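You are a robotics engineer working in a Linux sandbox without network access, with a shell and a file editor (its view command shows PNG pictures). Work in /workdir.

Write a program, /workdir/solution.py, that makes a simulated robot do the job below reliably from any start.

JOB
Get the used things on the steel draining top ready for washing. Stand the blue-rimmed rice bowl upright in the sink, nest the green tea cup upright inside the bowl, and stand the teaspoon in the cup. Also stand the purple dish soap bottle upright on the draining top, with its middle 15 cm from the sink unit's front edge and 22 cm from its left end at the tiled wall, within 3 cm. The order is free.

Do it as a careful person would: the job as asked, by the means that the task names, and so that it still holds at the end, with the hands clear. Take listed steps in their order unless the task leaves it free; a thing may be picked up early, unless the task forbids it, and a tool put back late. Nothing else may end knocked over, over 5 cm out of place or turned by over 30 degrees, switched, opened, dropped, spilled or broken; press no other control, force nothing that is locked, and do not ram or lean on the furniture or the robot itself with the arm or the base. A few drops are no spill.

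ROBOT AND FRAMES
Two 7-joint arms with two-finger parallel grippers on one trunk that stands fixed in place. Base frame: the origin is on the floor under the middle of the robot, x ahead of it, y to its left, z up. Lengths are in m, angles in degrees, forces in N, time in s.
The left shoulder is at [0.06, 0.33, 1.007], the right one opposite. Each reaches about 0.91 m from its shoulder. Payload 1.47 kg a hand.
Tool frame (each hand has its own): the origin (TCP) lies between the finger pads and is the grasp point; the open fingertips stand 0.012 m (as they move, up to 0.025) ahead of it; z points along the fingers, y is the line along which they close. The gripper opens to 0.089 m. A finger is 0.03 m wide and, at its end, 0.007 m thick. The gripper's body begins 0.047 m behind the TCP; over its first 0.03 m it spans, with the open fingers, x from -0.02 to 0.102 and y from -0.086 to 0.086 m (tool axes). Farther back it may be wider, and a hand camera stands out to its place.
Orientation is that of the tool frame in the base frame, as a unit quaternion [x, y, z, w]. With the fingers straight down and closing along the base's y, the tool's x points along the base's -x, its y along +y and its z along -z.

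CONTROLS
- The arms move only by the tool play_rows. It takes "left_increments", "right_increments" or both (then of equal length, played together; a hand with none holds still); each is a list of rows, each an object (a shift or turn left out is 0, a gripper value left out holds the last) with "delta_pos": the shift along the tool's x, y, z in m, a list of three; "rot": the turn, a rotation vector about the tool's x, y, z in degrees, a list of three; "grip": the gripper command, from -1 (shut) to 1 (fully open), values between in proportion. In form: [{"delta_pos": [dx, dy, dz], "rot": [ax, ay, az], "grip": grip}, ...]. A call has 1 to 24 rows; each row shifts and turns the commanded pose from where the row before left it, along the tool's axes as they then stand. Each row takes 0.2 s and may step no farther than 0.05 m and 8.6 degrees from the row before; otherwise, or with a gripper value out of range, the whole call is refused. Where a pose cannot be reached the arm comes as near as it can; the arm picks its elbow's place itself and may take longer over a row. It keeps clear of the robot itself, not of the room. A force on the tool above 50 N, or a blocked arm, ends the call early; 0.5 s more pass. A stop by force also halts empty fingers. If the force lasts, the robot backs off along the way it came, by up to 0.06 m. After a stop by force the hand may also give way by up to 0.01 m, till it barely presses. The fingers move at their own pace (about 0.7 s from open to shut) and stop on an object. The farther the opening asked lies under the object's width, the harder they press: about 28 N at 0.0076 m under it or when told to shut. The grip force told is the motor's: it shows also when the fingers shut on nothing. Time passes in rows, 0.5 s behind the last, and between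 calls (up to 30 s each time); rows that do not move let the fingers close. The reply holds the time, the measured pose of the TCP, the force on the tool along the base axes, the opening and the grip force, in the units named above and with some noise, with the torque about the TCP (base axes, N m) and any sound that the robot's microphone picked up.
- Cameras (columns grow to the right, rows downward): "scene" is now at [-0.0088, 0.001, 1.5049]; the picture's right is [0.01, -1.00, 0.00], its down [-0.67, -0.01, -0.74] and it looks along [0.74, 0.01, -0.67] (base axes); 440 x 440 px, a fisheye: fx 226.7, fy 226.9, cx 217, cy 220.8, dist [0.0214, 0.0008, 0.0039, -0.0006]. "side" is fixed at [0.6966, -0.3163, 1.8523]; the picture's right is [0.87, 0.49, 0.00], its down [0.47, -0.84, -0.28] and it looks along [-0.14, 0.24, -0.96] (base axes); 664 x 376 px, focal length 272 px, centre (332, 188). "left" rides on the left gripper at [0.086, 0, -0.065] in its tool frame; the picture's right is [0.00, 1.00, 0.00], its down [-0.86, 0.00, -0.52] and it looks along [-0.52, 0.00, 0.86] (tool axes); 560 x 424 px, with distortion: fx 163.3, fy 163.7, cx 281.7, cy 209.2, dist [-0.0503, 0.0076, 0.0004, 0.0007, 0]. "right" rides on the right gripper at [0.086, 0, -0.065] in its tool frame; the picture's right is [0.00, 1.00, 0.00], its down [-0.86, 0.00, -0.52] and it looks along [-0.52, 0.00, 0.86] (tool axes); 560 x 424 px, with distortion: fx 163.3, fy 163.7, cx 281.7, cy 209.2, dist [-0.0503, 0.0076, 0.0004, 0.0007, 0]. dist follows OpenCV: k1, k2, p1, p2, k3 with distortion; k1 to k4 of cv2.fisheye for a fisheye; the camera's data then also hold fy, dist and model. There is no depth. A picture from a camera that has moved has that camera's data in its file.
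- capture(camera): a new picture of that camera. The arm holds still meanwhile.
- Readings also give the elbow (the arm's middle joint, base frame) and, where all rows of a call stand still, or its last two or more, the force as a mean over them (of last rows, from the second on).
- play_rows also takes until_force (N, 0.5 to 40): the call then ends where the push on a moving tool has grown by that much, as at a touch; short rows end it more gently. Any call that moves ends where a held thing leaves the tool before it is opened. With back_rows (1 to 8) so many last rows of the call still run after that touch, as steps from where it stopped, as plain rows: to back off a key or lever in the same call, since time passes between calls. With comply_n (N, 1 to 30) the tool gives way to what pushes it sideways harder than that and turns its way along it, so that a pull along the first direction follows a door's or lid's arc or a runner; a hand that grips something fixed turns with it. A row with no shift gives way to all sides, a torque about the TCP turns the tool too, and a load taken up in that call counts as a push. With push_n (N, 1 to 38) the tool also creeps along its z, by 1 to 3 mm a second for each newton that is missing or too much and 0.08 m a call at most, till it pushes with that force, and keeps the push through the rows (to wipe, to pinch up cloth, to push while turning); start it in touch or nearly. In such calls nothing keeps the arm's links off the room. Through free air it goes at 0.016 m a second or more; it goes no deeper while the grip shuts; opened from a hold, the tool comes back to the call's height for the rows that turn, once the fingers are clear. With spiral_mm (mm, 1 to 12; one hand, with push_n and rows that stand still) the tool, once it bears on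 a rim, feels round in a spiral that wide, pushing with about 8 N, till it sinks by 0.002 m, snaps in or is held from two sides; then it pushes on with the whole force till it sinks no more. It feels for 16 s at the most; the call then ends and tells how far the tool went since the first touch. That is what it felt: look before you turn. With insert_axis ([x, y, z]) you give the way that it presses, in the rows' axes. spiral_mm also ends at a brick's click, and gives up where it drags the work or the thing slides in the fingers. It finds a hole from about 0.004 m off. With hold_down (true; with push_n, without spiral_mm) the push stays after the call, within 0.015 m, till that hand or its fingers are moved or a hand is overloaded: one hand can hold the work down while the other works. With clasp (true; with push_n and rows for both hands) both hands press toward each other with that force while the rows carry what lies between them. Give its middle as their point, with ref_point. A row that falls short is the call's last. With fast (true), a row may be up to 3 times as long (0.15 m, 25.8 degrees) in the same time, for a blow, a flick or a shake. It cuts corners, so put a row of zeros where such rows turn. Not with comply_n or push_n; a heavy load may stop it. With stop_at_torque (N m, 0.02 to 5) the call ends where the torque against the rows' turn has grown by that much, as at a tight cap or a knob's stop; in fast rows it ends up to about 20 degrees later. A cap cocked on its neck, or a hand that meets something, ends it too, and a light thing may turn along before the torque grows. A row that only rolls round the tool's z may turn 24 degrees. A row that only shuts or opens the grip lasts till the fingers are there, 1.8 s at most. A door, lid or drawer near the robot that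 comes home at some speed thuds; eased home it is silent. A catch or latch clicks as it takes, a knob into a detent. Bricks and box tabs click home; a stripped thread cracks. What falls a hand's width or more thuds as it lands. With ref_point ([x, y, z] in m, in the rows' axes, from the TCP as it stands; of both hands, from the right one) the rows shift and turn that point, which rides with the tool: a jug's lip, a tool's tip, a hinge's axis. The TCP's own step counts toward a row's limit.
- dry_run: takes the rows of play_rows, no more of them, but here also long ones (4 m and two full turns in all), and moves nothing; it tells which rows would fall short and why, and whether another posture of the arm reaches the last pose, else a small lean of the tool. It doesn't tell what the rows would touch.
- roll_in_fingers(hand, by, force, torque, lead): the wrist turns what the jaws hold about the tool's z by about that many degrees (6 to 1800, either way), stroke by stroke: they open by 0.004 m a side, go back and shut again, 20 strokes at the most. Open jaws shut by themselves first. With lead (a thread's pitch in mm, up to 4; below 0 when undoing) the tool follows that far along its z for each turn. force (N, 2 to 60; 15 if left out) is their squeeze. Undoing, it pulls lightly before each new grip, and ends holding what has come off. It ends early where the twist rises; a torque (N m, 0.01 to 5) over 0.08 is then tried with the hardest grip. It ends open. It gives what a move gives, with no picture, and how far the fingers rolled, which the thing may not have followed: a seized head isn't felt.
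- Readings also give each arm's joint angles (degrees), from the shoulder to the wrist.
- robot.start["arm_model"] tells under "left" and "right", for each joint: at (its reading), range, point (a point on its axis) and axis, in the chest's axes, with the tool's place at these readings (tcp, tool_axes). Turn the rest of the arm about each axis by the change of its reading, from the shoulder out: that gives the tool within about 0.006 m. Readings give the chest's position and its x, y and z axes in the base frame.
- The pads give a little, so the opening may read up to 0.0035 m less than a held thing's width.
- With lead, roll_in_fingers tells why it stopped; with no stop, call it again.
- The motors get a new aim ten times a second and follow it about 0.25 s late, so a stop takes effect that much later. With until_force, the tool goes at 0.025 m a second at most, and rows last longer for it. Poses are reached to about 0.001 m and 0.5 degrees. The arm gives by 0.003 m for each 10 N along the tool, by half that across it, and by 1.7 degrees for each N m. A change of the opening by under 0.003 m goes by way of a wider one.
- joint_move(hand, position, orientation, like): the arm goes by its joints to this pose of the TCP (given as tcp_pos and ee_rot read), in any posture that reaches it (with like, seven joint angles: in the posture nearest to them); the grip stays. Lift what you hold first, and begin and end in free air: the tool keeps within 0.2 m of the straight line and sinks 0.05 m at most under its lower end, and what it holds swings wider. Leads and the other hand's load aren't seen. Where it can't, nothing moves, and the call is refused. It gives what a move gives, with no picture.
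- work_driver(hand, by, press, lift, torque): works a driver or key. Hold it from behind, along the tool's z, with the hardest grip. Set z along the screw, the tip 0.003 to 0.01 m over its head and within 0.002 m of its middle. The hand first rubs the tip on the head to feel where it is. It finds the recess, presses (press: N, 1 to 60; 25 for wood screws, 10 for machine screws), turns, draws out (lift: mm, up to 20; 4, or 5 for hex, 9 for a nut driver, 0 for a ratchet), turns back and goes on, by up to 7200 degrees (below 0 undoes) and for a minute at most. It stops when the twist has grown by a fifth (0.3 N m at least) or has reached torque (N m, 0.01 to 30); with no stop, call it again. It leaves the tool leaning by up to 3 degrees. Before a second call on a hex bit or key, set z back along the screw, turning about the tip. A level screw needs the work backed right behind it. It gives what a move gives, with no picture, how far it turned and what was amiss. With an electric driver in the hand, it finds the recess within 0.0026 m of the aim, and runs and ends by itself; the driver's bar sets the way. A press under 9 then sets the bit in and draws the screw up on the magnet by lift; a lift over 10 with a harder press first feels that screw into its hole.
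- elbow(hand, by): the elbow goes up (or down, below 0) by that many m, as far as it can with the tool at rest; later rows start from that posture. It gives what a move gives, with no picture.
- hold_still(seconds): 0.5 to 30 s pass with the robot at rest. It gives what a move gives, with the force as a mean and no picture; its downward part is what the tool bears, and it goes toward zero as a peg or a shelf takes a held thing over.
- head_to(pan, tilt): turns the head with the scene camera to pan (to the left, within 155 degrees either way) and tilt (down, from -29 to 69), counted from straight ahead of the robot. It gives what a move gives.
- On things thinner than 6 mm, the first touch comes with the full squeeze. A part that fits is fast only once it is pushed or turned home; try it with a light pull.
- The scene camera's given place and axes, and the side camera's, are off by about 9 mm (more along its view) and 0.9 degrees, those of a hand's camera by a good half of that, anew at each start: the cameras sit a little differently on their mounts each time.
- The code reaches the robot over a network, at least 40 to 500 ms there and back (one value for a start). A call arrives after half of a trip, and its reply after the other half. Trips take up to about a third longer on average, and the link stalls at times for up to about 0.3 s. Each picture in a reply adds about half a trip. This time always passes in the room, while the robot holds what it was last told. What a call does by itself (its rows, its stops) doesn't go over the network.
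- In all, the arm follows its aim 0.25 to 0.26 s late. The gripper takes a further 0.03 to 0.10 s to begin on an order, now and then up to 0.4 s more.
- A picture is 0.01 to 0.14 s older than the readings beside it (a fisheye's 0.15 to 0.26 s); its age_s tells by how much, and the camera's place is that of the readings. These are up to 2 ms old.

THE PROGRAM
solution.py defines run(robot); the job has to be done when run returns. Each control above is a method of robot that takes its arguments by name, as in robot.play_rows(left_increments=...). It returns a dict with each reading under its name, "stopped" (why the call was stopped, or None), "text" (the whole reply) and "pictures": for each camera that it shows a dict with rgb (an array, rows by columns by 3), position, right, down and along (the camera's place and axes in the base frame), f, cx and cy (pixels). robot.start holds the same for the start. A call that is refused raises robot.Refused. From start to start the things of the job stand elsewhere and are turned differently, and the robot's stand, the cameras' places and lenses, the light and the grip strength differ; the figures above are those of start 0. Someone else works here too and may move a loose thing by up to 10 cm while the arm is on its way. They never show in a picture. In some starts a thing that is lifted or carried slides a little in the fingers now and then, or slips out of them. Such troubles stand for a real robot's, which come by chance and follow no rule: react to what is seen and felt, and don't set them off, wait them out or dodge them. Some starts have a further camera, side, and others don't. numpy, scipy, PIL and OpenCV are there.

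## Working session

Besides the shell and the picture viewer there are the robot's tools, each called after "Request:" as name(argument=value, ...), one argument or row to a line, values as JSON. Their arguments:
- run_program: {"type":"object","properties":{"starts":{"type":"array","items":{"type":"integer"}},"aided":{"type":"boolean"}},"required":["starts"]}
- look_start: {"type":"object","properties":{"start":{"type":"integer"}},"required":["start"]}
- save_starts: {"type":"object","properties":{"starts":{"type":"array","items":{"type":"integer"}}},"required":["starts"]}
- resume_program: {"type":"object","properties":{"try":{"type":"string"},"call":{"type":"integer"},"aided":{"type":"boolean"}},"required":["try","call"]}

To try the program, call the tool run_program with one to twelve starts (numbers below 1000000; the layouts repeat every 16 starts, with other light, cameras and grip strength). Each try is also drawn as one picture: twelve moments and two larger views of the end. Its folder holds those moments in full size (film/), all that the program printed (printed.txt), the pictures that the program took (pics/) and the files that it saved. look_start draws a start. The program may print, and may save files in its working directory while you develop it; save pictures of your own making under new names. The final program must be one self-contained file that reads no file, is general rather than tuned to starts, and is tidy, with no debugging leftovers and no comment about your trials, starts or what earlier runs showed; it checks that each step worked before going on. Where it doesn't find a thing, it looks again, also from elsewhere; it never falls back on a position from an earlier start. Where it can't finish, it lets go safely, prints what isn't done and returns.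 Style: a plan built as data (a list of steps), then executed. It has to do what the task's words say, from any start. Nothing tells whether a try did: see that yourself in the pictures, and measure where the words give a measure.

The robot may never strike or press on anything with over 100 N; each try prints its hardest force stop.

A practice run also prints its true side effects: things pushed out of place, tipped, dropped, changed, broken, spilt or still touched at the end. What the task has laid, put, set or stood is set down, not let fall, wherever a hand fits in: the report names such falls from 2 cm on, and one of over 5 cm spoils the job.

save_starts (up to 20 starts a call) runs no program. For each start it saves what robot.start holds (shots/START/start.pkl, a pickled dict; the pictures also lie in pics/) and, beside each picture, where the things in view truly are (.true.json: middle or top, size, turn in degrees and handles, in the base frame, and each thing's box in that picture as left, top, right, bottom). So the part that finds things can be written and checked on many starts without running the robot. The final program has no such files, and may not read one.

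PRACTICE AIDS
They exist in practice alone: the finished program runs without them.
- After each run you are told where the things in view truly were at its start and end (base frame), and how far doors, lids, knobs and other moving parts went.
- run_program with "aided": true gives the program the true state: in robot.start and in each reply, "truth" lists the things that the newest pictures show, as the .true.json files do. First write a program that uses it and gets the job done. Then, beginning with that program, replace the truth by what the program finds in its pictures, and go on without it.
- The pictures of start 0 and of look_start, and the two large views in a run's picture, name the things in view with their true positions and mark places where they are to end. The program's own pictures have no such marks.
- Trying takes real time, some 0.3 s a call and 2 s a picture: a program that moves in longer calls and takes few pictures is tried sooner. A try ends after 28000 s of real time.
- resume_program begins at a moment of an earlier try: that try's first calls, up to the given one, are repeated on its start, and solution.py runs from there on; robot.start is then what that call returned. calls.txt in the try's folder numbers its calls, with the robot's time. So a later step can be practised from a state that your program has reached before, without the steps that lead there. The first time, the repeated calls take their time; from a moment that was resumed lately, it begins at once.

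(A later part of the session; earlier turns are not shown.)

```bash
cd /workdir && cat src/30_arm.py src/40_view.py
```

```text
# ---------------------------------------------------------------- model of an arm

OPEN = 0.089
# Spheres round the right arm with all joints at 0: link, centre from the shoulder, radius.
LINK_SPHERES = [
    (2, (0, 0, .10), .055), (2, (0, 0, .17), .05), (2, (.03, 0, .24), .05),
    (2, (.0525, .02, .293), .055), (2, (.0525, -.03, .293), .055),
    (3, (.0525, -.08, .293), .055), (3, (.015, -.08, .338), .055), (3, (-.025, -.075, .385), .055),
    (3, (-.025, -.035, .39), .052), (3, (-.025, 0, .395), .052), (3, (-.025, 0, .445), .05),
    (3, (-.025, 0, .49), .05), (4, (-.025, -.04, .54), .042), (4, (-.025, -.06, .585), .042),
    (4, (-.025, -.058, .6355), .05), (5, (-.025, -.02, .6355), .046), (5, (-.025, .018, .6355), .047),
    (5, (-.065, .01, .64), .046), (5, (-.101, 0, .643), .05), (5, (-.101, 0, .685), .044),
    (5, (-.101, 0, .72), .05),
]
UPPER_ARM, WRIST_ON = slice(0, 5), slice(14, None)
LINK_MARGIN, WRIST_MARGIN, HAND_MARGIN, SELF_MARGIN = 0.018, 0.012, 0.007, 0.03
JOINT_MARGIN = np.radians(7)
ELBOW_BEND = np.radians([30, 172])
SEED_RANGE = np.radians([[-70, -45, -40, 50, -130, 0, -170], [90, 50, 100, 150, 130, 140, 170]])
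EASY_POSTURE, EASY_RANGE = np.radians([[0, -5, 25, 105, 0, 80, 0], [55, 45, 55, 60, 80, 70, 200]])


def finger_pivot(opening):
    """Where a finger hinges (tool y and z) at this opening; its tip lies 0.061 farther along z."""
    side = opening / 2 + 0.026
    return side, -0.091 + np.sqrt(0.055 ** 2 - (side - 0.035) ** 2)


def fingertip_reach(opening):
    return finger_pivot(opening)[1] + 0.061


def hand_spheres(opening):
    """Rows of x, y, z, radius and margin round the gripper, in the tool frame."""
    side, depth = finger_pivot(opening)
    knuckle = np.arctan2(depth + 0.091, side - 0.035) - np.radians(22)
    pad = opening / 2
    body = [(0, .016, -.122, .043), (0, .025, -.09, .034), (0, .03, -.067, .024),
            (0, .035 + .048 * np.cos(knuckle), -.091 + .048 * np.sin(knuckle), .012)]
    finger = [(0, side, depth, .011), (0, pad + .016, depth + .016, .013)]
    for x in (-1, 1):
        finger += [(x * .008, pad + .008, depth + .028, .009), (x * .0095, pad + .005, depth + .043, .007),
                   (x * .0115, pad + .0035, depth + .0575, .0042)]
    half = [row + (HAND_MARGIN,) for row in body] + [row + (FINGER_MARGIN,) for row in finger]
    camera = [(0, 0, -.067, .024), (.055, 0, -.10, .024), (.086, 0, -.07, .027)]
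    return np.vstack([half, np.multiply(half, [1, -1, 1, 1, 1]), [row + (HAND_MARGIN,) for row in camera]])


def awkwardness(joints):
    """How far postures are from an easy one, and how near to a straight wrist."""
    return 0.12 * (((joints - EASY_POSTURE) / EASY_RANGE) ** 2).sum(-1) + 0.4 * np.exp(-(joints[..., 5] / 0.3) ** 2)


class Kinematics:
    """Forward and inverse kinematics of one arm, for many postures (radians) at once."""

    def __init__(self, model, chest, mirrored):
        self.points = carry(chest, model["point"])
        self.axes = unit(np.array(model["axis"])) @ chest[:3, :3].T
        self.tool = chest @ pose(np.transpose(model["tool_axes"]), model["tcp"])
        self.limits = np.radians(model["range"])
        self.limits[3] = ELBOW_BEND
        straight = self.links(-np.radians([model["at"]]))[0]
        self.points = np.array([carry(link, point) for link, point in zip(straight, self.points)])
        self.axes = np.einsum("jab,jb->ja", straight[:, :3, :3], self.axes)
        self.tool = straight[6] @ self.tool
        self.sphere_links = [link for link, _, _ in LINK_SPHERES]
        centres = np.array([centre for _, centre, _ in LINK_SPHERES]) * [1, -1 if mirrored else 1, 1]
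        self.sphere_centres = self.points[1] + centres @ chest[:3, :3].T
        self.sphere_sizes = np.array([(radius, LINK_MARGIN if link < 4 else WRIST_MARGIN)
                                      for link, _, radius in LINK_SPHERES])
        self.flange = np.hstack([carry(inverse(self.tool), self.sphere_centres), self.sphere_sizes])[-3:]

    def links(self, joints):
        frames, frame = [], np.eye(4)
        for axis, point, angle in zip(self.axes, self.points, joints.T):
            cross = np.cross(np.eye(3), axis)
            rotation = (np.eye(3) + np.sin(angle)[:, None, None] * cross
                        + (1 - np.cos(angle))[:, None, None] * (cross @ cross))
            frame = frame @ pose(rotation, point - rotation @ point)
            frames.append(frame)
        return np.stack(frames, 1)

    def forward(self, joints):
        return self.links(joints)[:, 6] @ self.tool

    def approach(self, joints, targets, damping=1e-5, longest=0.6):
        """One least-motion step toward the targets, the way the arm itself follows a row."""
        links = self.links(joints)
        tools = links[:, 6] @ self.tool
        axes = np.einsum("njab,jb->nja", links[..., :3, :3], self.axes)
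        points = np.einsum("njab,jb->nja", links[..., :3, :3], self.points) + links[..., :3, 3]
        rates = np.concatenate([np.cross(axes, tools[:, None, :3, 3] - points), axes], -1)
        wanted = np.concatenate(difference(tools, targets), -1)[..., None]
        step = (rates @ np.linalg.solve(np.swapaxes(rates, 1, 2) @ rates + damping * np.eye(6), wanted))[..., 0]
        return joints + step * np.minimum(1, longest / (np.abs(step).max(1, keepdims=True) + 1e-9))

    def reaches(self, joints, targets):
        distance, angle = apart(self.forward(joints), targets)
        return (distance < 0.002) & (angle < 1)

    def postures(self, targets, tries, random):
        """Several postures for each target: the targets' indices and the joints."""
        index = np.repeat(np.arange(len(targets)), tries)
        joints = random.uniform(*SEED_RANGE, (len(index), 7))
        for damping in [1e-2] * 7 + [1e-4] * 7:
            joints = (self.approach(joints, targets[index], damping) + np.pi) % (2 * np.pi) - np.pi
        good = self.reaches(joints, targets[index]) & (self.joint_slack(joints) > 0)
        return index[good], joints[good]

    def joint_slack(self, joints):
        """Room to the joints' ends, scaled to compare with clearances."""
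        room = np.minimum(joints - self.limits[:, 0], self.limits[:, 1] - joints).min(-1)
        return 0.15 * (room - JOINT_MARGIN)

    def spheres(self, joints, tool_spheres):
        """Centres (postures x spheres x 3), radii and margins of the arm and what rides on it."""
        links = self.links(joints)
        own = links[:, self.sphere_links]
        arm = np.einsum("nsab,sb->nsa", own[..., :3, :3], self.sphere_centres) + own[..., :3, 3]
        tools = links[:, 6] @ self.tool
        hand = tool_spheres[:, :3] @ np.swapaxes(tools[:, :3, :3], 1, 2) + tools[:, None, :3, 3]
        sizes = np.vstack([self.sphere_sizes, tool_spheres[:, 3:]])
        return np.concatenate([arm, hand], 1), sizes[:, 0], sizes[:, 1]


# ---------------------------------------------------------------- pictures

CAMERA_MOUNT = shift([0.086, 0, -0.065]) @ turn(LEFT, -31.1) @ turn(UP, 90)


class View:
    """One picture, split into brightness and tint, and the place it was taken from."""

    def __init__(self, picture, arm=None):
        self.arm, self.fisheye = arm, picture.get("model") == "fisheye"
        self.focal, self.dist = picture["f"], np.array(picture["dist"], float)
        self.lens = np.array([[self.focal, 0, picture["cx"]], [0, picture["fy"], picture["cy"]], [0, 0, 1]])
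        axes = np.transpose([picture["right"], picture["down"], picture["along"]])
        self.given = pose(Rotation.from_matrix(axes).as_matrix(), picture["position"])
        rgb = picture["rgb"].astype(np.float32)
        grey = rgb.mean(-1, keepdims=True)
        plain = (grey[..., 0] > 45) & (grey[..., 0] < 200)
        rgb /= np.median((rgb / (grey + 1))[plain], axis=0)
        grey = rgb.mean(-1, keepdims=True)
        self.brightness = np.log(grey[..., 0] + 15)
        self.detail = self.brightness - cv2.GaussianBlur(self.brightness, None, 3.5)
        self.tint = cv2.GaussianBlur((rgb - grey) / (grey + 30), None, 0.5)
        self.warmth = self.coloured((1.2, 0, -1.2))
        self.size = np.array(grey.shape[1::-1])
        self.hidden = np.zeros(grey.shape[:2], np.uint8)
        if arm:
            self.tool, self.opening = self.given @ inverse(CAMERA_MOUNT), arm.reading("opening")
            self.hide(carry(self.tool, hand_shape(self.opening)))

    @property
    def place(self):
        """The camera's pose, with what has been learnt of how it sits on its mount."""
        return self.given @ self.arm.camera_error if self.arm else self.given

    def project(self, points):
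        """Pixels of base-frame points; those behind the camera fall far outside."""
        x, y, z = np.moveaxis(carry(inverse(self.place), points), -1, 0)
        k = self.dist
        if self.fisheye:
            angle = np.arctan2(np.hypot(x, y), z)
            scale = angle * np.polyval([*k[::-1], 1], angle ** 2) / (np.hypot(x, y) + 1e-9)
            x, y = x * scale, y * scale
        else:
            depth = np.maximum(z, np.hypot(x, y) / 3 + 1e-9)
            x, y = x / depth, y / depth
            square = x * x + y * y
            scale = np.polyval([k[4], k[1], k[0], 1], square) + 2 * (k[2] * y + k[3] * x)
            x, y = x * scale + k[3] * square, y * scale + k[2] * square
        return np.stack([x, y], -1) * np.diag(self.lens)[:2] + self.lens[:2, 2]

    def rays(self, pixels):
        """Unit directions, in the camera's axes, of pixels."""
        pixels = np.asarray(pixels, float).reshape(-1, 1, 2)
        if self.fisheye:
            flat = cv2.fisheye.undistortPoints(pixels, self.lens, self.dist)
        else:
            flat = cv2.undistortPointsIter(pixels, self.lens, self.dist, None, None, (cv2.TERM_CRITERIA_COUNT, 25, 0))
        return unit(np.column_stack([flat[:, 0], np.ones(len(flat))]))

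    def hide(self, solids):
        """Leave out what convex solids, each given by its corners, cover in the picture."""
        self.hidden = self.hidden.copy()
        for corners in solids:
            if carry(inverse(self.place), corners)[:, 2].max() > 0:
                hull = cv2.convexHull(np.rint(self.project(corners)).astype(np.int32))
                cv2.fillConvexPoly(self.hidden, hull, 1)
                cv2.polylines(self.hidden, [hull], True, 1, 5)
        return self

    def sample(self, layer, pixels, outside=np.nan):
        where = np.moveaxis(pixels[..., ::-1], -1, 0)
        return ndimage.map_coordinates(layer, where, order=1, cval=outside, output=np.float32)

    def read(self, layer, points):
        """A layer's values at base-frame points; NaN where the picture does not show them."""
        pixels = self.project(points)
        return np.where(self.shows(pixels), self.sample(layer, pixels), np.nan)

    def shows(self, pixels):
        """Which pixels lie well inside the picture and are not hidden."""
        inside = ((pixels > 2) & (pixels < self.size - 3)).all(-1)
        return inside & (self.sample(self.hidden, pixels, 1) == 0)

    def coloured(self, colour):
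        """A layer that is about 1 or more where the picture has this colour, and 0 where it is grey."""
        return self.tint @ np.float32(colour)

    def meets_level(self, ray, height):
        """Where a ray of the camera crosses a height."""
        direction = self.place[:3, :3] @ ray
        return self.place[:3, 3] + direction * (height - self.place[2, 3]) / min(direction[2], -0.02)


def hand_shape(opening):
    """The parts of the gripper that its camera sees, as the corners of convex solids in the tool frame."""
    side, depth = finger_pivot(opening)
    pad = opening / 2

    def joined(near, far):
        return np.vstack([corners_of((-x, x), ys, (z,)) for x, ys, z in (near, far)])

    half = np.array([joined((.016, (pad, pad + .013), depth + .03), (.016, (pad, pad + .007), depth + .061)),
                     joined((.016, (pad + .004, side + .012), depth), (.016, (pad, pad + .013), depth + .03)),
                     joined((.016, (.01, .06), -.07), (.016, (pad + .004, side + .012), depth)),
                     joined((.04, (0, .06), -.085), (.021, (0, .045), -.046))])
    return np.concatenate([half, half * [1, -1, 1]])
```

```bash
cd /workdir && cat src/45_finding.py
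```

```text
# ---------------------------------------------------------------- finding by edges

PITCH = 0.002           # of the grids on which a level is searched
LEAST_TINT = 0.3        # how strong a colour must be to count


def best_of(score, poses):
    """The pose that scores highest, and its score."""
    scores = np.concatenate([score(poses[first:first + 2000]) for first in range(0, len(poses), 2000)])
    return poses[np.argmax(scores)], scores.max()


def around(start, steps, reach=1):
    """A grid of poses about the start: steps along and about its axes, so many to either side."""
    reach = np.broadcast_to(reach, 6) * (np.asarray(steps) > 0)
    return start @ nudge(combinations(*[np.arange(-n, n + 1) for n in reach]).T * steps)


def climb(score, start, steps, rounds=3):
    """Improve a pose in ever smaller steps; tells it and its score."""
    for k in range(3 * rounds):
        start, value = best_of(score, around(start, np.divide(steps, 2 ** (k // 3))))
    return start, value


def flattened(view, layer, corner, shape, height):
    """A layer of the picture as it lies on a level grid."""
    return view.read(layer, carry(corner, np.dstack([*np.indices(shape) * PITCH, np.full(shape, height)])))


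def summits(scores, most):
    """Rows and columns of the highest peaks."""
    cells = np.argwhere((scores == ndimage.maximum_filter(scores, 7)) & (scores > 0))
    return cells[np.argsort(-scores[tuple(cells.T)])[:most]]


def contrast(view, layer, poses, high, low, full):
    """For each pose, how much higher a layer is at some of its points than at their partners: -1 to 1."""
    gap = view.read(layer, carry(poses, high)) - view.read(layer, carry(poses, low))
    return np.nan_to_num(np.tanh(gap / full)).mean(-1)


# A fingertip's outline from its pad's front middle: both ends of an edge, and the way out across it.
FINGER_EDGES = [
    ((.015, .0075, -.036), (.015, .0074, -.019), (0, 1, 0)), ((.015, .0066, -.014), (.015, .0067, -.003), (0, 1, 0)),
    ((.014, .0055, -.0013), (.014, .002, -.0013), (0, 0, 1)), ((.011, 0, -.001), (-.013, 0, -.001), (0, -1, 0)),
    ((-.015, -.0001, -.004), (-.015, -.0003, -.034), (0, -1, 0)),
]


def camera_error(views):
    """How a hand's camera sits off its mount, from where its pictures show the dark fingertips."""
    edge = np.vstack([np.linspace(start, end, 6) for start, end, _ in FINGER_EDGES])
    out = np.repeat([way for _, _, way in FINGER_EDGES], 6, axis=0)

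    def score(errors, gap):
        total = 0
        for view in views:
            tip = edge + [0, view.opening / 2, fingertip_reach(view.opening)]
            tools = view.place @ inverse(CAMERA_MOUNT @ errors)
            grey = np.exp(view.brightness)
            outer, inner = (view.sample(grey, view.project(carry(tools, np.vstack([side, side * [1, -1, 1]]))))
                            for side in (tip + gap * out, tip - gap * out))
            total += np.nan_to_num(np.tanh((outer - inner) / 40)).mean(-1)
        return total / len(views)

    rough, _ = best_of(lambda errors: score(errors, 0.002), around(np.eye(4), [0.002] * 3 + [0] * 3, 8))
    return climb(lambda errors: score(errors, 0.0008), rough, [0.0008] * 3 + [0, 0, 0.4])[0]


def unit_score(views, poses, gap):
    """How well the pictures show the warm-tinted sink and sealing strips and the dark drain there."""
    inner, outer = (rounded(circle(0.111 + side, TOP, 40), (0.0956, 0.189)) + [0.2475, SINK_MIDDLE[1], 0]
                    for side in (-gap, gap))
    strips = corners_of(np.linspace(0.03, 0.3, 8), (LEFT_END + 0.001, RIGHT_END + 0.001), [TOP])
    beside = strips - np.sign(strips) * (0.005 + gap) * LEFT
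    floor, drain = (circle(DRAIN_RADIUS + side, 0, 20) + DRAIN for side in (gap, -gap))
    return np.mean([0.45 * contrast(view, view.warmth, poses, inner, outer, 0.06)
                    + 0.2 * contrast(view, view.warmth, poses, strips, beside, 0.08)
                    + 0.35 * contrast(view, view.brightness, poses, floor, drain, 0.5) for view in views], axis=0)


def find_unit(views, near=None):
    """The sink unit's pose and how sure that is."""
    if near is None:
        grid = around(shift(0.35 * AHEAD), [0.02, 0.02, 0, 0, 0, 3], [11, 6, 0, 0, 0, 3])
        near, _ = best_of(lambda poses: unit_score(views, poses, 0.016), grid)
        near, _ = climb(lambda poses: unit_score(views, poses, 0.01), near, [0.006, 0.006, 0, 0, 0, 1], 1)
    return climb(lambda poses: unit_score(views, poses, 0.005), near, [0.003, 0.003, 0, 0, 0, 0.4])


def spoon_outline():
    """Points round the spoon and their outward normals, in five parts: sides of handle and scoop, and ends."""
    def scoop(angle):
        return np.column_stack([0.0455 + 0.021 * np.cos(angle), 0.014 * np.sin(angle), 0.0075 + 0 * angle,
                                unit(np.column_stack([2 * np.cos(angle), 3 * np.sin(angle), 0 * angle]))])

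    handle = np.linspace((-0.06, 0.005, 0.0014, *LEFT), (0.017, 0.0024, 0.0056, *LEFT), 12)
    end = np.linspace((-0.0635, -0.003, 0.001, *-AHEAD), (-0.0635, 0.003, 0.001, *-AHEAD), 4)
    sides = [part * np.tile([1, side, 1], 2) for part in (handle, scoop(np.linspace(0.7, 2.55, 12))) for side in (1, -1)]
    return np.hsplit(np.vstack(sides + [scoop(np.linspace(-0.55, 0.55, 8)), end]), 2)


SPOON_EDGE, SPOON_OUT = spoon_outline()


def edge_agreement(view, layer, points, outward, along):
    """How clearly a layer falls outward across an edge at these points: -1 to 1, NaN where hidden."""
    pixels = view.project(points)
    tangent = unit(view.project(points + 0.001 * along) - pixels + 1e-9)
    normal = tangent[..., ::-1] * [1, -1]
    normal *= np.sign(((view.project(points + 0.001 * outward) - pixels) * normal).sum(-1, keepdims=True))
    gap = 0.8 + 0.0007 * view.focal / np.linalg.norm(points - view.place[:3, 3], axis=-1, keepdims=True)
    fall, drift = (view.sample(layer, pixels - gap * way) - view.sample(layer, pixels + gap * way)
                   for way in (normal, tangent))
    clearness = np.maximum(fall ** 2 - drift ** 2, 0) / (fall ** 2 + drift ** 2 + 0.05 ** 2)
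    return np.where(view.shows(pixels), np.sign(fall) * clearness, np.nan)


def spoon_edges(view, poses):
    """For each pose and point of the spoon's outline, how clear an edge the picture shows there: 0 to 1."""
    outward = SPOON_OUT @ np.swapaxes(poses[:, :3, :3], 1, 2)
    along = np.cross(poses[:, None, :3, 2], outward)
    agreement = edge_agreement(view, view.detail, carry(poses, SPOON_EDGE), outward, along)
    return np.maximum(agreement, -0.5 * agreement)


def mean_shown(values, least):
    """The mean of what is not hidden; with fewer than the least number of values, the missing count as 0."""
    return np.nansum(values, -1) / np.maximum(np.isfinite(values).sum(-1), least)


def spoon_score(view, poses):
    """For each pose, how well the picture shows every part of the spoon there: 0 to 1."""
    parts = mean_shown(spoon_edges(view, poses).reshape(len(poses), 5, -1), 8)
    return np.maximum(parts, 0.02).prod(-1) ** 0.2


def spoon_in_fingers(view, start):
    """The held spoon's pose, which may have slid or swung from the start, and how well the picture shows it."""
    pads = view.tool @ shift((fingertip_reach(view.opening) - 0.004) * UP)

    def score(frames):
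        distance, angle = apart(pads, frames)
        return mean_shown(spoon_edges(view, frames @ inverse(pads) @ start), 30) - 5 * distance - angle / 400

    rough, _ = best_of(score, around(pads, [0.002, 0.0015, 0.002, 0, 2, 0], [6, 1, 4, 0, 14, 0]))
    found, value = climb(score, rough, [0.001, 0.001, 0.001, 1, 1, 1], 2)
    return found @ inverse(pads) @ start, value


def standing_spoon(view, cup):
    """The spoon's likeliest pose leaning in the cup, by its pale handle, and how well the picture shows that."""
    turned, out, aside, width = combinations(range(0, 360, 3), np.arange(-4, 3) * 0.004, (-0.008, 0, 0.008), (1, 0.5))
    tips = np.column_stack([out, aside, 0 * out + CUP_FLOOR])
    down = unit(tips - [CUP_RIM[0] - 0.005, 0, CUP_RIM[1]])
    side = unit(np.cross(UP, down))
    poses = cup @ turn(UP, turned) @ pose(np.stack([down, side, np.cross(down, side)], -1), tips) @ shift(-SPOON_TIP)
    handle = carry(poses, SPOON_EDGE[:9] * [1, 0, 1])
    along = poses[:, None, :3, 0]
    across = np.cross(along, unit(handle - view.place[:3, 3]))
    paleness = view.brightness - 3 * np.abs(view.warmth)
    sides = [edge_agreement(view, paleness, handle + way * width[:, None, None] * SPOON_EDGE[:9, 1:2], way, along)
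             for way in (unit(across), -unit(across))]
    scores = np.nan_to_num(np.minimum(*sides)).mean(-1) * (np.linalg.norm(across[:, 4], axis=-1) > 0.25)
    return poses[np.argmax(scores)], scores.max()


def lying_spoons(view, corner, free):
    """Likely poses of the spoon lying on a level: free marks the cells of a grid where it may."""
    flat = flattened(view, view.detail, corner, free.shape, 0.005)
    slope = np.nan_to_num(np.gradient(flat, axis=0) + 1j * np.gradient(flat, axis=1))
    slope /= np.hypot(np.abs(slope), 0.03)
    layers = np.float32([slope.real, slope.imag, (slope ** 2).real, (slope ** 2).imag])
    half, yaws, scores = int(0.07 / PITCH), np.arange(0, 360, 6), []
    for frame in turn(UP, yaws):
        rows, columns = np.rint(carry(frame, SPOON_EDGE)[:, :2] / PITCH).astype(int).T + half
        out = carry(frame, SPOON_OUT) @ [1, 1j, 0]
        kernels = np.zeros((4, 2 * half + 1, 2 * half + 1), np.float32)
        kernels[:, rows, columns] = -out.real / 2, -out.imag / 2, (out ** 2).real, (out ** 2).imag
        scores.append(sum(cv2.filter2D(layer, -1, kernel) for layer, kernel in zip(layers, kernels)) * free)
    yaw = yaws[np.argmax(scores, axis=0)]
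    return [corner @ shift([row * PITCH, column * PITCH, 0]) @ turn(UP, yaw[row, column])
            for row, column in summits(np.max(scores, axis=0), 8)]


# ---------------------------------------------------------------- finding by colour

def silhouette(points):
    """Corner rays of the cone from the origin round the points, and the outward normal before each."""
    rays = unit(points)
    middle = unit(rays.mean(0))
    right = unit(np.cross(middle, [0.3, 0.9, 0.1]))
    flat = rays @ np.transpose([right, np.cross(middle, right)]) / np.maximum(rays @ middle, 0.02)[:, None]
    corners = rays[cv2.convexHull(flat.astype(np.float32), returnPoints=False)[:, 0]]
    normals = unit(np.cross(corners, np.roll(corners, 1, 0)) + 1e-15)
    return corners, normals * -np.sign(normals @ middle)[:, None]


def outline_matches(view, thing, place, reach):
    """Rays to the thing's real outline within reach (pixels) of where it would run there, and the share so met."""
    hull = carry(inverse(view.place) @ place, thing.look.hull)
    corners, normals = silhouette(hull)
    before = np.roll(corners, 1, 0)
    lengths = np.linalg.norm(corners - before, axis=1)
    marks = np.linspace(0, lengths.sum(), 80, endpoint=False)
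    side = np.searchsorted(np.cumsum(lengths), marks, side="right")
    share = (np.cumsum(lengths)[side] - marks) / lengths[side]
    rays = unit(corners[side] + (before - corners)[side] * share[:, None])
    millimetre = 0.001 * view.focal / np.linalg.norm(hull.mean(0))
    gap, reach = int(4 + 3 * millimetre), int(2 * (reach + 0.7 * millimetre))
    steps = np.arange(-reach - 2 * gap, reach + 2 * gap + 1)
    probes = rays[:, None] + normals[side, None] * steps[:, None] / (2 * view.focal)
    values = view.read(view.coloured(thing.look.colour), carry(view.place, probes))
    values = ndimage.convolve1d(values, np.hanning(gap // 2 * 2 + 1) / (gap // 2), axis=1)
    response = sum(weight * np.roll(values, k * gap, 1) for k, weight in zip((1, 0, -1), thing.look.profile))
    peaks = (response > np.maximum(np.roll(response, 1, 1), np.roll(response, -1, 1))) & (response > LEAST_TINT)
    merit = np.where(peaks & (np.abs(steps) <= reach), response * (1 - 0.4 * np.abs(steps) / reach), 0)
    met = np.flatnonzero(merit.max(1) > 0)
    shown = np.isfinite(response[:, len(steps) // 2]).sum()
    return unit(probes[met, merit.argmax(1)[met]]), min(len(met) / max(shown, 32), 1)


def fit_outline(view, thing, start, freedom, pivot=None, gates=(12, 5, 2.5)):
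    """Fit the thing to its coloured outline; tells its pose and the share of the outline that matches.

    freedom is how far it may well lie off along and about the axes of pivot (the base's, at its middle).
    """
    pivot = shift(carry(start, thing.middle)) if pivot is None else pivot
    spread = np.diag(freedom)[np.asarray(freedom) > 0]
    values, to_camera, in_pivot = np.zeros(len(spread)), inverse(view.place), inverse(pivot) @ start

    def placed(values):
        return pivot @ nudge(values @ spread) @ in_pivot

    def misfit(values, rays):
        normals = silhouette(carry(to_camera @ placed(values), thing.look.hull))[1]
        return np.concatenate([(rays @ normals.T).max(1) * view.focal, values])

    for gate in gates:
        rays, _ = outline_matches(view, thing, placed(values), gate)
        if len(rays) < 12:
            return start, 0.0
        values = least_squares(misfit, values + 1e-3, args=(rays,), loss="soft_l1", f_scale=gate / 6,
                               diff_step=1e-3, max_nfev=10).x
    return placed(values), outline_matches(view, thing, placed(values), 1)[1]


def coloured_in_fingers(view, thing, start):
    """The held thing's pose, which may have slid or swung from the start, and how well the picture shows it."""
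    fits = []
    for slide, swing in itertools.product((0, 0.012), (0, -15, 15)):
        guess = view.tool @ shift(slide * UP) @ turn(LEFT, swing) @ inverse(view.tool) @ start
        found, match = fit_outline(view, thing, guess, [0.008, 0.002, 0.008, 3, 10, 6], view.tool)
        fits.append((found, match - np.arccos(min(found[:3, 2] @ start[:3, 2], 1)) / 4))
        if fits[-1][1] > 0.85:
            break
    return max(fits, key=lambda fit: fit[1])


def standing_dishes(view, dish, corner, free):
    """Likely poses of the dish upright on a level: free marks the cells of a grid where it may stand."""
    radius, _, height = dish.look.hull[0]
    flat = np.tanh(np.nan_to_num(flattened(view, view.coloured(dish.look.colour), corner, free.shape, height)))
    half = int(radius / PITCH) + 5
    off_rim = np.hypot(*(np.indices((2 * half + 1,) * 2) - half)) - radius / PITCH
    kernel = (1 - (off_rim / 1.5) ** 2) * np.exp(-(off_rim / 1.5) ** 2 / 2)
    scores = cv2.filter2D(flat, -1, kernel) * free
    return [corner @ shift([row * PITCH, column * PITCH, 0]) for row, column in summits(scores, 2)]


def patch_middles(view, colour):
    """Rays to the middles of the largest patches of a colour."""
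    mask = cv2.morphologyEx(np.uint8(view.coloured(colour) > 2 * LEAST_TINT), cv2.MORPH_CLOSE, np.ones((7, 7)))
    _, _, sizes, middles = cv2.connectedComponentsWithStats(mask * (view.hidden == 0))
    return [view.rays(middles[k])[0] for k in 1 + np.argsort(-sizes[1:, -1])[:2] if sizes[k, -1] > 60]
```

```bash
cd /workdir && cat src/50_motion.py src/60_world.py
```

```text
# ---------------------------------------------------------------- moving an arm

MOST_ROWS = 24
BRISK, CAREFUL, SLOW = 0.045, 0.028, 0.012      # longest step of a row
DEGREES_PER_METRE = 180                         # how a turn counts against a step
NO_LOAD = np.zeros((0, 5))
SURFACE = "surface"

# How a move is made: the fingers' width, the spheres of their load, the thing that is out of the
# way because it is carried, and what fingers and load may touch.
Bearing = namedtuple("Bearing", "width load carried touching", defaults=(NO_LOAD, None, ()))


class Arm:
    """One arm: its readings, how clear a posture is, and its moves."""

    def __init__(self, world, name):
        self.world, self.name, self.robot = world, name, world.robot
        start = world.readings
        chest = pose(np.transpose(start["chest axes"]), start["chest position"])
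        self.model = Kinematics(start["arm_model"][name], chest, mirrored=name == "left")
        self.aim = self.tool
        self.width = OPEN
        self.held, self.in_hand, self.grip = None, None, None
        self.camera_error, self.empty_views = np.eye(4), []

    def reading(self, what):
        return self.world.readings[f"{self.name}_{what}"]

    @property
    def joints(self):
        return np.radians(self.reading("joint angles"))

    @property
    def tool(self):
        return pose(Rotation.from_quat(self.reading("ee_rot")).as_matrix(), self.reading("tcp_pos"))

    @property
    def bearing(self):
        load = self.held.carried(self.in_hand) if self.held else NO_LOAD
        return Bearing(np.clip(self.reading("opening"), 0, OPEN), load, self.held)

    def spheres(self, joints, bearing):
        return self.model.spheres(joints, np.vstack([hand_spheres(bearing.width), bearing.load]))

    def slack(self, joints, bearing):
        """Clearance beyond its margin of every sphere in every posture; the last column is the joints'."""
        centres, radii, margins = self.spheres(joints, bearing)
        slack = np.minimum(self.world.slack(centres, radii, margins, bearing),
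                           self.robot_distance(centres, radii) - SELF_MARGIN - radii)
        return np.column_stack([slack, self.model.joint_slack(joints)])

    def hand_slack(self, tools, bearing):
        """The least clearance of the hand alone at each of these poses."""
        spheres = np.vstack([self.model.flange, hand_spheres(bearing.width), bearing.load])
        return self.world.slack(carry(tools, spheres[:, :3]), spheres[:, 3], spheres[:, 4], bearing).min(-1)

    def robot_distance(self, centres, radii):
        """Distance of this arm's spheres from the trunk, the other arm and its own upper arm."""
        other = self.world.other_arm(self)
        there, sizes, _ = other.spheres(other.joints[None], other.bearing)
        squares = (centres ** 2).sum(-1)[..., None] - 2 * centres @ there[0].T + (there[0] ** 2).sum(-1)
        nearest = (np.sqrt(np.maximum(squares, 0)) - sizes).min(-1)
        for box in ROBOT_BOXES:
            nearest = np.minimum(nearest, box_distance(centres, *box))
        for cylinder in ROBOT_CYLINDERS:
            nearest = np.minimum(nearest, cylinder_distance(centres, *cylinder))
        for arm in (self, other):
            shoulder = arm.model.points[1]
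            column = cylinder_distance(centres[:, WRIST_ON], shoulder - 0.3 * UP, shoulder + 0.06 * UP, 0.09)
            nearest[:, WRIST_ON] = np.minimum(nearest[:, WRIST_ON], column)
        upper = np.linalg.norm(centres[:, WRIST_ON, None] - centres[:, None, UPPER_ARM], axis=-1)
        nearest[:, WRIST_ON] = np.minimum(nearest[:, WRIST_ON], (upper - radii[UPPER_ARM]).min(-1))
        return nearest

    def play(self, rows, **options):
        """Play rows; tells why they stopped, or None."""
        for first in range(0, len(rows), MOST_ROWS):
            increments = {f"{self.name}_increments": rows[first:first + MOST_ROWS]}
            stopped = self.world.call("play_rows", **increments, **options)["stopped"]
            if stopped:
                return stopped
        return None

    def trace(self, poses, **options):
        """Go through the poses, one a row; tells why that stopped, or None."""
        rows, before = [], self.aim
        for target in poses:
            step, before = inverse(before) @ target, target
            spin = Rotation.from_matrix(step[:3, :3]).as_rotvec(degrees=True)
            rows.append({"delta_pos": step[:3, 3].tolist(), "rot": spin.tolist()})
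        stopped = self.play(rows, **options)
        distance, angle = apart(before, self.tool)
        if stopped or distance > 0.008 or angle > 3:
            self.aim = self.tool
            return stopped or "it fell short"
        self.aim = before
        return None

    def follow(self, *targets, pace=BRISK):
        """Go straight to each target in turn, easing in and out."""
        for target in targets:
            distance, angle = apart(self.aim, target)
            count = max(1, int(np.ceil(np.pi / 2 * max(distance, angle / DEGREES_PER_METRE) / pace)))
            calls = int(np.ceil(count / MOST_ROWS))
            shares = (1 - np.cos(np.linspace(0, np.pi, int(np.ceil(count / calls)) + 1)[1:])) / 2
            for left in range(calls, 0, -1):
                stopped = self.trace([blend(self.aim, target, share / left) for share in shares])
                if stopped:
                    raise Trouble(f"the {self.name} arm did not arrive: {stopped}")

    def feel(self, target, force=3.0, step=0.004):
        """Go slowly toward the target till something is touched; tells whether it was."""
        count = max(1, int(np.ceil(apart(self.aim, target)[0] / step)))
        poses = [blend(self.aim, target, (k + 1) / count) for k in range(count)]
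        return self.trace(poses, until_force=force) is not None

    def set_width(self, *widths):
        """Open or shut the fingers to each width in turn; tells the width that they then have."""
        self.width = widths[-1]
        if self.play([{"grip": float(np.clip(2 * width / OPEN - 1, -1, 1))} for width in widths]):
            self.aim = self.tool
        return self.reading("opening")

    def go_to_one_of(self, tools, costs, what):
        """Take the hand to the best of these poses that the arm reaches with room to spare."""
        usable = cheapest(costs, self.hand_slack(tools, self.bearing) > 0.01, 60)
        self.travel(Rehearsal.starting_at(self, tools[usable], costs[usable], self.bearing).best(what).start)

    def travel(self, goal):
        """Go by the joints to a posture, round whatever is in the way."""
        for _ in range(3):
            stretches = self.joint_path(goal)
            if all(self.joint_move(joints) for joints in stretches[:-1]):
                self.joint_move(goal)
                return
        raise Trouble(f"the {self.name} arm did not take up its posture")

    def joint_move(self, joints):
        """One stretch of a joint path; tells whether the arm ended in that posture."""
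        target = self.model.forward(joints[None])[0]
        stopped = self.world.call(
            "joint_move", hand=self.name, position=target[:3, 3].tolist(), like=np.degrees(joints).tolist(),
            orientation=Rotation.from_matrix(target[:3, :3]).as_quat().tolist())["stopped"]
        self.aim = self.tool if stopped else target
        if stopped:
            raise Trouble(f"the {self.name} arm did not arrive: {stopped}")
        wanted, reached = self.model.spheres(np.array([joints, self.joints]), NO_LOAD)[0]
        return np.linalg.norm(wanted - reached, axis=-1).max() < 0.03

    def joint_path(self, goal):
        """Postures that lead to the goal by clear stretches, each straight in the joints."""
        start, random, bearing = self.joints, self.world.random, self.bearing
        ends = self.slack(np.array([start, goal]), bearing) - 0.002

        def clear(origins, targets, room):
            """Which stretches keep room, or near the path's ends as much as those have."""
            origins, targets = np.broadcast_arrays(np.atleast_2d(origins), np.atleast_2d(targets))
            alive = np.arange(len(origins))
            for shares in ([.5], [.25, .75], np.arange(1, 8, 2) / 8, np.arange(1, 32, 2) / 32):
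                if len(alive):
                    share = np.reshape(shares, (-1, 1, 1))
                    joints = (origins[alive] * (1 - share) + targets[alive] * share).reshape(-1, 7)
                    away = [0.05 * np.linalg.norm(joints - end, axis=1)[:, None] for end in (start, goal)]
                    needed = np.minimum(room, np.minimum(ends[0] + away[0], ends[1] + away[1]))
                    roomy = (self.slack(joints, bearing) >= needed)[:, :-1]
                    alive = alive[roomy.reshape(len(shares), len(alive), -1).all((0, 2))][:40]
            return alive

        for room, spread in [(0.02, 0.25), (0.015, 0.4), (0.008, 0.5)] + [(0.0, 0.35), (0.0, 0.7)] * 3:
            if len(clear(start, goal, room)):
                return in_stretches([start, goal])
            share, stray = random.uniform(0, 1, (2, 400, 1))
            vias = start * (1 - share) + goal * share + spread * np.sqrt(stray) * random.normal(size=(400, 7))
            slack = self.slack(vias, bearing)
            vias = vias[(slack[:, :-1].min(1) > room) & (slack[:, -1] > 0)]
            vias = vias[np.argsort(np.linalg.norm(vias - start, axis=1) + np.linalg.norm(vias - goal, axis=1))]
            first, second = np.meshgrid(clear(start, vias, room), clear(vias, goal, room))
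            paths = np.stack(np.broadcast_arrays(start, vias[first.ravel()], vias[second.ravel()], goal), 1)
            lengths = np.linalg.norm(np.diff(paths, axis=1), axis=-1)
            paths = paths[np.argsort(lengths.sum(1) + 0.5 * (lengths[:, 1] > 0))[:150]]
            for path in paths[clear(paths[:, 1], paths[:, 2], room)]:
                return in_stretches(path)
        raise Trouble(f"no clear way for the {self.name} arm")


def in_stretches(path):
    """The postures of a joint path, cut short enough for the tool to stay near its straight lines."""
    return [start + (end - start) * (k + 1) / count
            for start, end in zip(path, path[1:])
            for count in [int(np.ceil(np.abs(end - start).max() / np.radians(110)))]
            for k in range(count)]


def cheapest(costs, allowed, most):
    """Indices of the allowed candidates that cost least."""
    indices = np.flatnonzero(allowed)
    return indices[np.argsort(costs[indices], kind="stable")][:most]


Candidate = namedtuple("Candidate", "index start end cost")


class Rehearsal:
    """Many candidate ways of doing a move, followed in thought and thinned out leg by leg."""

    def __init__(self, arm, index, joints, costs):
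        self.arm, self.index, self.start, self.joints, self.cost = arm, index, joints, joints, costs

    @classmethod
    def going_on(cls, arm, joints, costs):
        """Candidates that all begin in one posture."""
        return cls(arm, np.arange(len(costs)), np.tile(joints, (len(costs), 1)), costs)

    @classmethod
    def starting_at(cls, arm, tools, costs, bearing, near=None):
        """Candidates that begin at these poses in any posture, best near to the present one or another."""
        if not len(tools):
            return cls.going_on(arm, arm.joints, costs)
        index, joints = arm.model.postures(tools, max(10, 300 // len(tools)), arm.world.random)
        effort = awkwardness(joints) + 0.06 * np.linalg.norm(joints - (arm.joints if near is None else near), axis=1)
        rehearsal = cls(arm, index, joints, costs[index] + effort)
        return rehearsal.judge(arm.slack(joints, bearing).min(1) - 0.004) if len(index) else rehearsal

    def judge(self, slack):
        """Charge for little clearance and keep the best candidates that have some."""
        self.cost = self.cost + np.exp(-np.maximum(slack, 0) / 0.008)
        return self.keep(cheapest(self.cost, slack > 0, 200))

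    def keep(self, chosen):
        self.index, self.start, self.joints, self.cost = (
            part[chosen] for part in (self.index, self.start, self.joints, self.cost))
        return self

    def leg(self, targets, bearing):
        """Follow each candidate in a straight line to its target."""
        if not len(self.index):
            return self
        model = self.arm.model
        origins, targets = model.forward(self.joints), targets[self.index]
        distance, angle = apart(origins, targets)
        count = int(np.ceil(max(distance.max() / 0.025, angle.max() / 9, 1)))
        least = np.full(len(targets), np.inf)
        for k in range(count):
            before, between = self.joints, blend(origins, targets, (k + 1) / count)
            self.joints = model.approach(model.approach(before, between), between)
            smooth = model.reaches(self.joints, between) & (np.abs(self.joints - before).max(1) < 0.4)
            least = np.minimum(least, self.arm.slack(self.joints, bearing).min(1))
            alive = smooth & (least > 0)
            origins, targets, least = origins[alive], targets[alive], least[alive]
            if not len(self.keep(alive).index):
                break
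        return self.judge(least)

    def __iter__(self):
        return (Candidate(*parts) for parts in zip(self.index, self.start, self.joints, self.cost))

    def best(self, what):
        for candidate in self:
            return candidate
        raise Trouble(f"no clear way to {what}")


# ---------------------------------------------------------------- what is known of the scene

GOOD_MATCH, FAIR_MATCH = 0.8, 0.5       # share of a coloured outline that a picture bears out
SURE_SPOON, FAIR_SPOON = 0.8, 0.55       # scores of a spoon found anywhere, and of one where it was before
PALE_HANDLE = 0.35                      # score of a spoon that stands in the cup
CLOSE_LOOK, WIDE_LOOK = 0.22, 0.3       # distances of the camera
SHARP = 0.007                           # doubt of a place that has been seen from close by
PRESS = 0.003                           # how far a planned touch may overlap


class World:
    """The robot's readings, the sink unit and the things, kept up to date by looking."""

    def __init__(self, robot):
        self.robot, self.readings = robot, dict(robot.start)
        self.random = np.random.default_rng(0)
        self.things = {thing.name: thing for thing in (rice_bowl(), tea_cup(), soap_bottle(), teaspoon())}
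        self.bowl, self.cup, self.bottle, self.spoon = self.things.values()
        self.arms = {name: Arm(self, name) for name in ("left", "right")}
        self.unit, self.surveyed = None, False
        self.just_seen = set()

    def call(self, control, **arguments):
        try:
            reply = getattr(self.robot, control)(**arguments)
        except self.robot.Refused as refusal:
            raise Trouble(f"{control} was refused: {refusal}") from None
        self.readings.update(reply)
        self.just_seen.clear()
        return reply

    def other_arm(self, arm):
        return next(other for other in self.arms.values() if other is not arm)

    def resting(self):
        """The things whose place is known and that no hand holds."""
        held = [arm.held for arm in self.arms.values()]
        return [thing for thing in self.things.values() if thing.pose is not None and thing not in held]

    def on_unit(self, points):
        return carry(inverse(self.unit), points)

    def slack(self, centres, radii, margins, bearing):
        """Clearance of spheres from the room and the things, beyond their margins."""
        local = self.on_unit(centres)
        gaps = {thing.name: thing.distance(centres) for thing in self.resting() if thing is not bearing.carried}
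        gaps[SURFACE] = surface_distance(local)
        nearest = fitting_distance(local)
        if not self.surveyed:
            nearest = np.minimum(nearest - 0.02, box_distance(local, (0, -1, 0), (1, 1, TOP + 0.19)))
        for name, gap in gaps.items():
            if name in bearing.touching:
                gap[(margins <= FINGER_MARGIN) & (gap > radii - PRESS)] = np.inf
            nearest = np.minimum(nearest, gap)
        return nearest - radii - margins

    def level_under(self, thing, point):
        """The height of what would bear the thing at this point; NaN off the unit."""
        x, y, _ = self.on_unit(point)
        bowl = self.bowl
        if thing is not bowl and bowl in self.resting() and tilt_of(bowl.pose) < 20:
            if np.linalg.norm((point - bowl.centre)[:2]) < 0.035:
                return bowl.pose[2, 3] + BOWL_FLOOR
        if inside_sink(np.array([x, y, TOP])) > 0:
            return SINK_FLOOR
        return TOP if 0 < x < 0.5 and RIGHT_END < y < LEFT_END else np.nan

    def picture(self, arm):
        """A new view from the hand; the first ones with it empty also show how its camera sits."""
        self.call("hold_still", seconds=0.5)
        return self.view_from(arm, self.call("capture", camera=arm.name)["pictures"][arm.name])

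    @staticmethod
    def view_from(arm, picture):
        view = View(picture, arm)
        if arm.reading("opening") > OPEN - 0.003 and len(arm.empty_views) < 3:
            arm.empty_views.append(view)
            arm.camera_error = camera_error(arm.empty_views)
        return view

    def study(self, view, wanted=None):
        """Note where the view shows the things; tells whether the wanted one was among them."""
        seen = []
        for thing in self.things.values():
            if all(arm.held is not thing for arm in self.arms.values()):
                locate = self.locate_spoon if thing is self.spoon else self.locate_coloured
                found = locate(view, thing, thing is wanted)
                if found is not None:
                    self.note_place(view, thing, found)
                    seen.append(thing)
        return wanted in seen

    def note_place(self, view, thing, found):
        """Take a sighting over, unless it only blurs what a closer one has shown."""
        sight = view.place[:3, 3] - carry(found, thing.middle)
        doubt = 0.02 * np.linalg.norm(sight) / np.sqrt(max(unit(sight)[2], 0.2))
        moved = thing.pose is None or np.linalg.norm(carry(found, thing.middle) - thing.centre) > 1.3 * doubt + 0.002
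        if moved or doubt < 1.3 * thing.doubt:
            thing.pose, thing.doubt = found, doubt
        if doubt < SHARP:
            self.just_seen.add(thing)

    def levels(self):
        """For the top and the sink's floor: the corner of a grid over it, and the cells where a thing may rest."""
        cells = np.dstack([*np.indices((290, 540)) * PITCH, np.zeros((290, 540))]) + [-0.04, -0.54, 0]
        within = box_distance(cells, (0.005, RIGHT_END, 0), (0.48, LEFT_END, 0)) <= 0
        yield self.unit @ shift(cells[0, 0] + TOP * UP), within & (inside_sink(cells + TOP * UP) < 0.01)
        yield self.unit @ shift(cells[0, 0] + SINK_FLOOR * UP), inside_sink(cells + SINK_FLOOR * UP) > 0

    def settled(self, thing, place):
        """The pose in which the thing would come to rest from there."""
        rest = max(thing.rests, key=lambda rest: rest[2, :3] @ place[2, :3])
        middle, level = carry(place, thing.middle), self.level_under(thing, carry(place, thing.middle))
        turned = place[:3, :3] @ rest[:3, :3].T
        resting = turn(UP, heading_of(turned[:2, 0] + [turned[1, 1], -turned[0, 1]])) @ rest
        return shift([*(middle - carry(resting, thing.middle))[:2], TOP if np.isnan(level) else level]) @ resting

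    def locate_coloured(self, view, thing, wanted):
        """The thing's pose as the view shows it, or None."""
        fits = []
        for start, needed in self.guesses(view, thing, wanted):
            found, match = fit_outline(view, thing, self.settled(thing, start), [0.05, 0.05, 0, 0, 0, 40])
            if match >= needed and abs(thing.lowest(found) - self.level_under(thing, carry(found, thing.middle))) < 0.015:
                fits.append((found, match))
                if match >= GOOD_MATCH:
                    break
        return max(fits, key=lambda fit: fit[1], default=(None, 0))[0]

    def guesses(self, view, thing, wanted):
        """Poses in which the view might show the thing, likely ones first, and the match that each needs."""
        if thing.pose is not None:
            yield thing.pose, FAIR_MATCH - 0.1
        if thing is not self.bottle:
            for corner, free in self.levels():
                yield from ((start, FAIR_MATCH) for start in standing_dishes(view, thing, corner, free))
            return
        for rest, ray, level in itertools.product(thing.rests if wanted else thing.rests[:1],
                                                  patch_middles(view, thing.look.colour), (TOP, SINK_FLOOR)):
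            middle = view.meets_level(ray, level + 0.8 * carry(rest, thing.middle)[2])
            if self.level_under(thing, middle) == level:
                for resting in turn(UP, np.arange(0, 360 if tilt_of(rest) else 180, 45)) @ rest:
                    yield shift(middle - carry(resting, thing.middle)) @ resting, FAIR_MATCH + tilt_of(rest) / 450

    def locate_spoon(self, view, spoon, wanted):
        """The spoon's pose as the view shows it, standing in the cup or lying somewhere, or None."""
        lay = spoon.pose is not None and tilt_of(spoon.pose) < 30
        if not lay and self.cup in self.just_seen:
            found, score = standing_spoon(view, self.cup.pose)
            if score > PALE_HANDLE:
                return found
        solids = [carry(thing.pose, thing.spheres[:, :3]) for thing in self.resting() if thing is not spoon]
        bare = copy.copy(view).hide(solids + [carry(self.unit, circle(LID_RADIUS, 0.005) + LID)])

        def refined(start):
            return climb(lambda poses: spoon_score(bare, poses), start, [0.001, 0.001, 0, 0, 0, 1.5], 2)

        fits = []
        if lay:
            near = around(self.settled(spoon, spoon.pose), [0.002, 0.002, 0, 0, 0, 3], [4, 4, 0, 0, 0, 2])
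            found, score = refined(best_of(lambda poses: spoon_score(bare, poses), near)[0])
            if score > SURE_SPOON:
                return found
            fits += [(found, score)] * int(wanted and score > FAIR_SPOON)
        if wanted or spoon.pose is None:
            for corner, free in self.levels():
                fits += [fit for fit in map(refined, lying_spoons(bare, corner, free)) if fit[1] > SURE_SPOON]
        return max(fits, key=lambda fit: fit[1], default=(None, 0))[0]

    def check_hold(self, arm):
        """Make sure that the hand still holds its thing, and see how that sits in the fingers now."""
        thing, view = arm.held, self.picture(arm)
        if not arm.grip.holds(arm.reading("opening")):
            raise Trouble(f"the {thing.name} has slipped out of the fingers")
        start = view.tool @ arm.in_hand
        found, match = spoon_in_fingers(view, start) if thing is self.spoon else coloured_in_fingers(view, thing, start)
        if match > FAIR_MATCH:
            arm.in_hand = inverse(view.tool) @ found
        thing.pose, thing.doubt = arm.tool @ arm.in_hand, np.inf
        self.study(view.hide([carry(view.tool @ arm.in_hand, thing.spheres[:, :3])]))
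        return match

    def look_at(self, arm, point, distance, shun=(), thing=None):
        """Take the hand's camera where it has a clear view of the point, not near the places to shun."""
        heading, lean, far = combinations(range(0, 360, 30), (-35, -15, 5, 20, 35, 55), (distance, 1.25 * distance))
        tools = tool_attitude(heading, lean)
        sight = (tools @ CAMERA_MOUNT @ turn(AHEAD, 8))[:, :3, 2]
        eyes = point - far[:, None] * sight
        tools = shift(eyes - (tools @ CAMERA_MOUNT)[:, :3, 3]) @ tools
        lines = point - np.linspace(0.05, distance, 12)[:, None] * sight[:, None]
        blocked = self.slack(lines, 0.015, 0, Bearing(0, carried=thing)).min(1) < 0
        costs = 2.0 * blocked + 0.8 * (1 + sight[:, 2]) + 2 * (far - distance)
        for place in shun:
            costs += 2 * np.exp(-(np.linalg.norm(eyes - place, axis=1) / (0.5 * distance)) ** 2)
        arm.go_to_one_of(tools, costs, "a viewpoint")
        return self.picture(arm)

    def find(self, arm, thing):
        """Look at the thing from close by; where it isn't seen, look again from elsewhere."""
        spots = carry(self.unit, [(0.2, 0.3, TOP), (0.22, -0.1, 0.68), (0.3, -0.35, TOP)])
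        spots, shun = list(spots[::-1] if arm.name == "right" else spots) * 2, []
        while thing not in self.just_seen:
            if thing.pose is not None:
                view = self.look_at(arm, thing.centre, CLOSE_LOOK, shun, thing)
            elif spots:
                view = self.look_at(arm, spots.pop(0), WIDE_LOOK, shun)
            else:
                break
            shun.append(view.place[:3, 3])
            if not self.study(view, thing) and len(shun) > 2:
                thing.pose = None
            if len(shun) > 11:
                break
        if thing not in self.just_seen:
            raise Trouble(f"the {thing.name} is nowhere to be seen")
```

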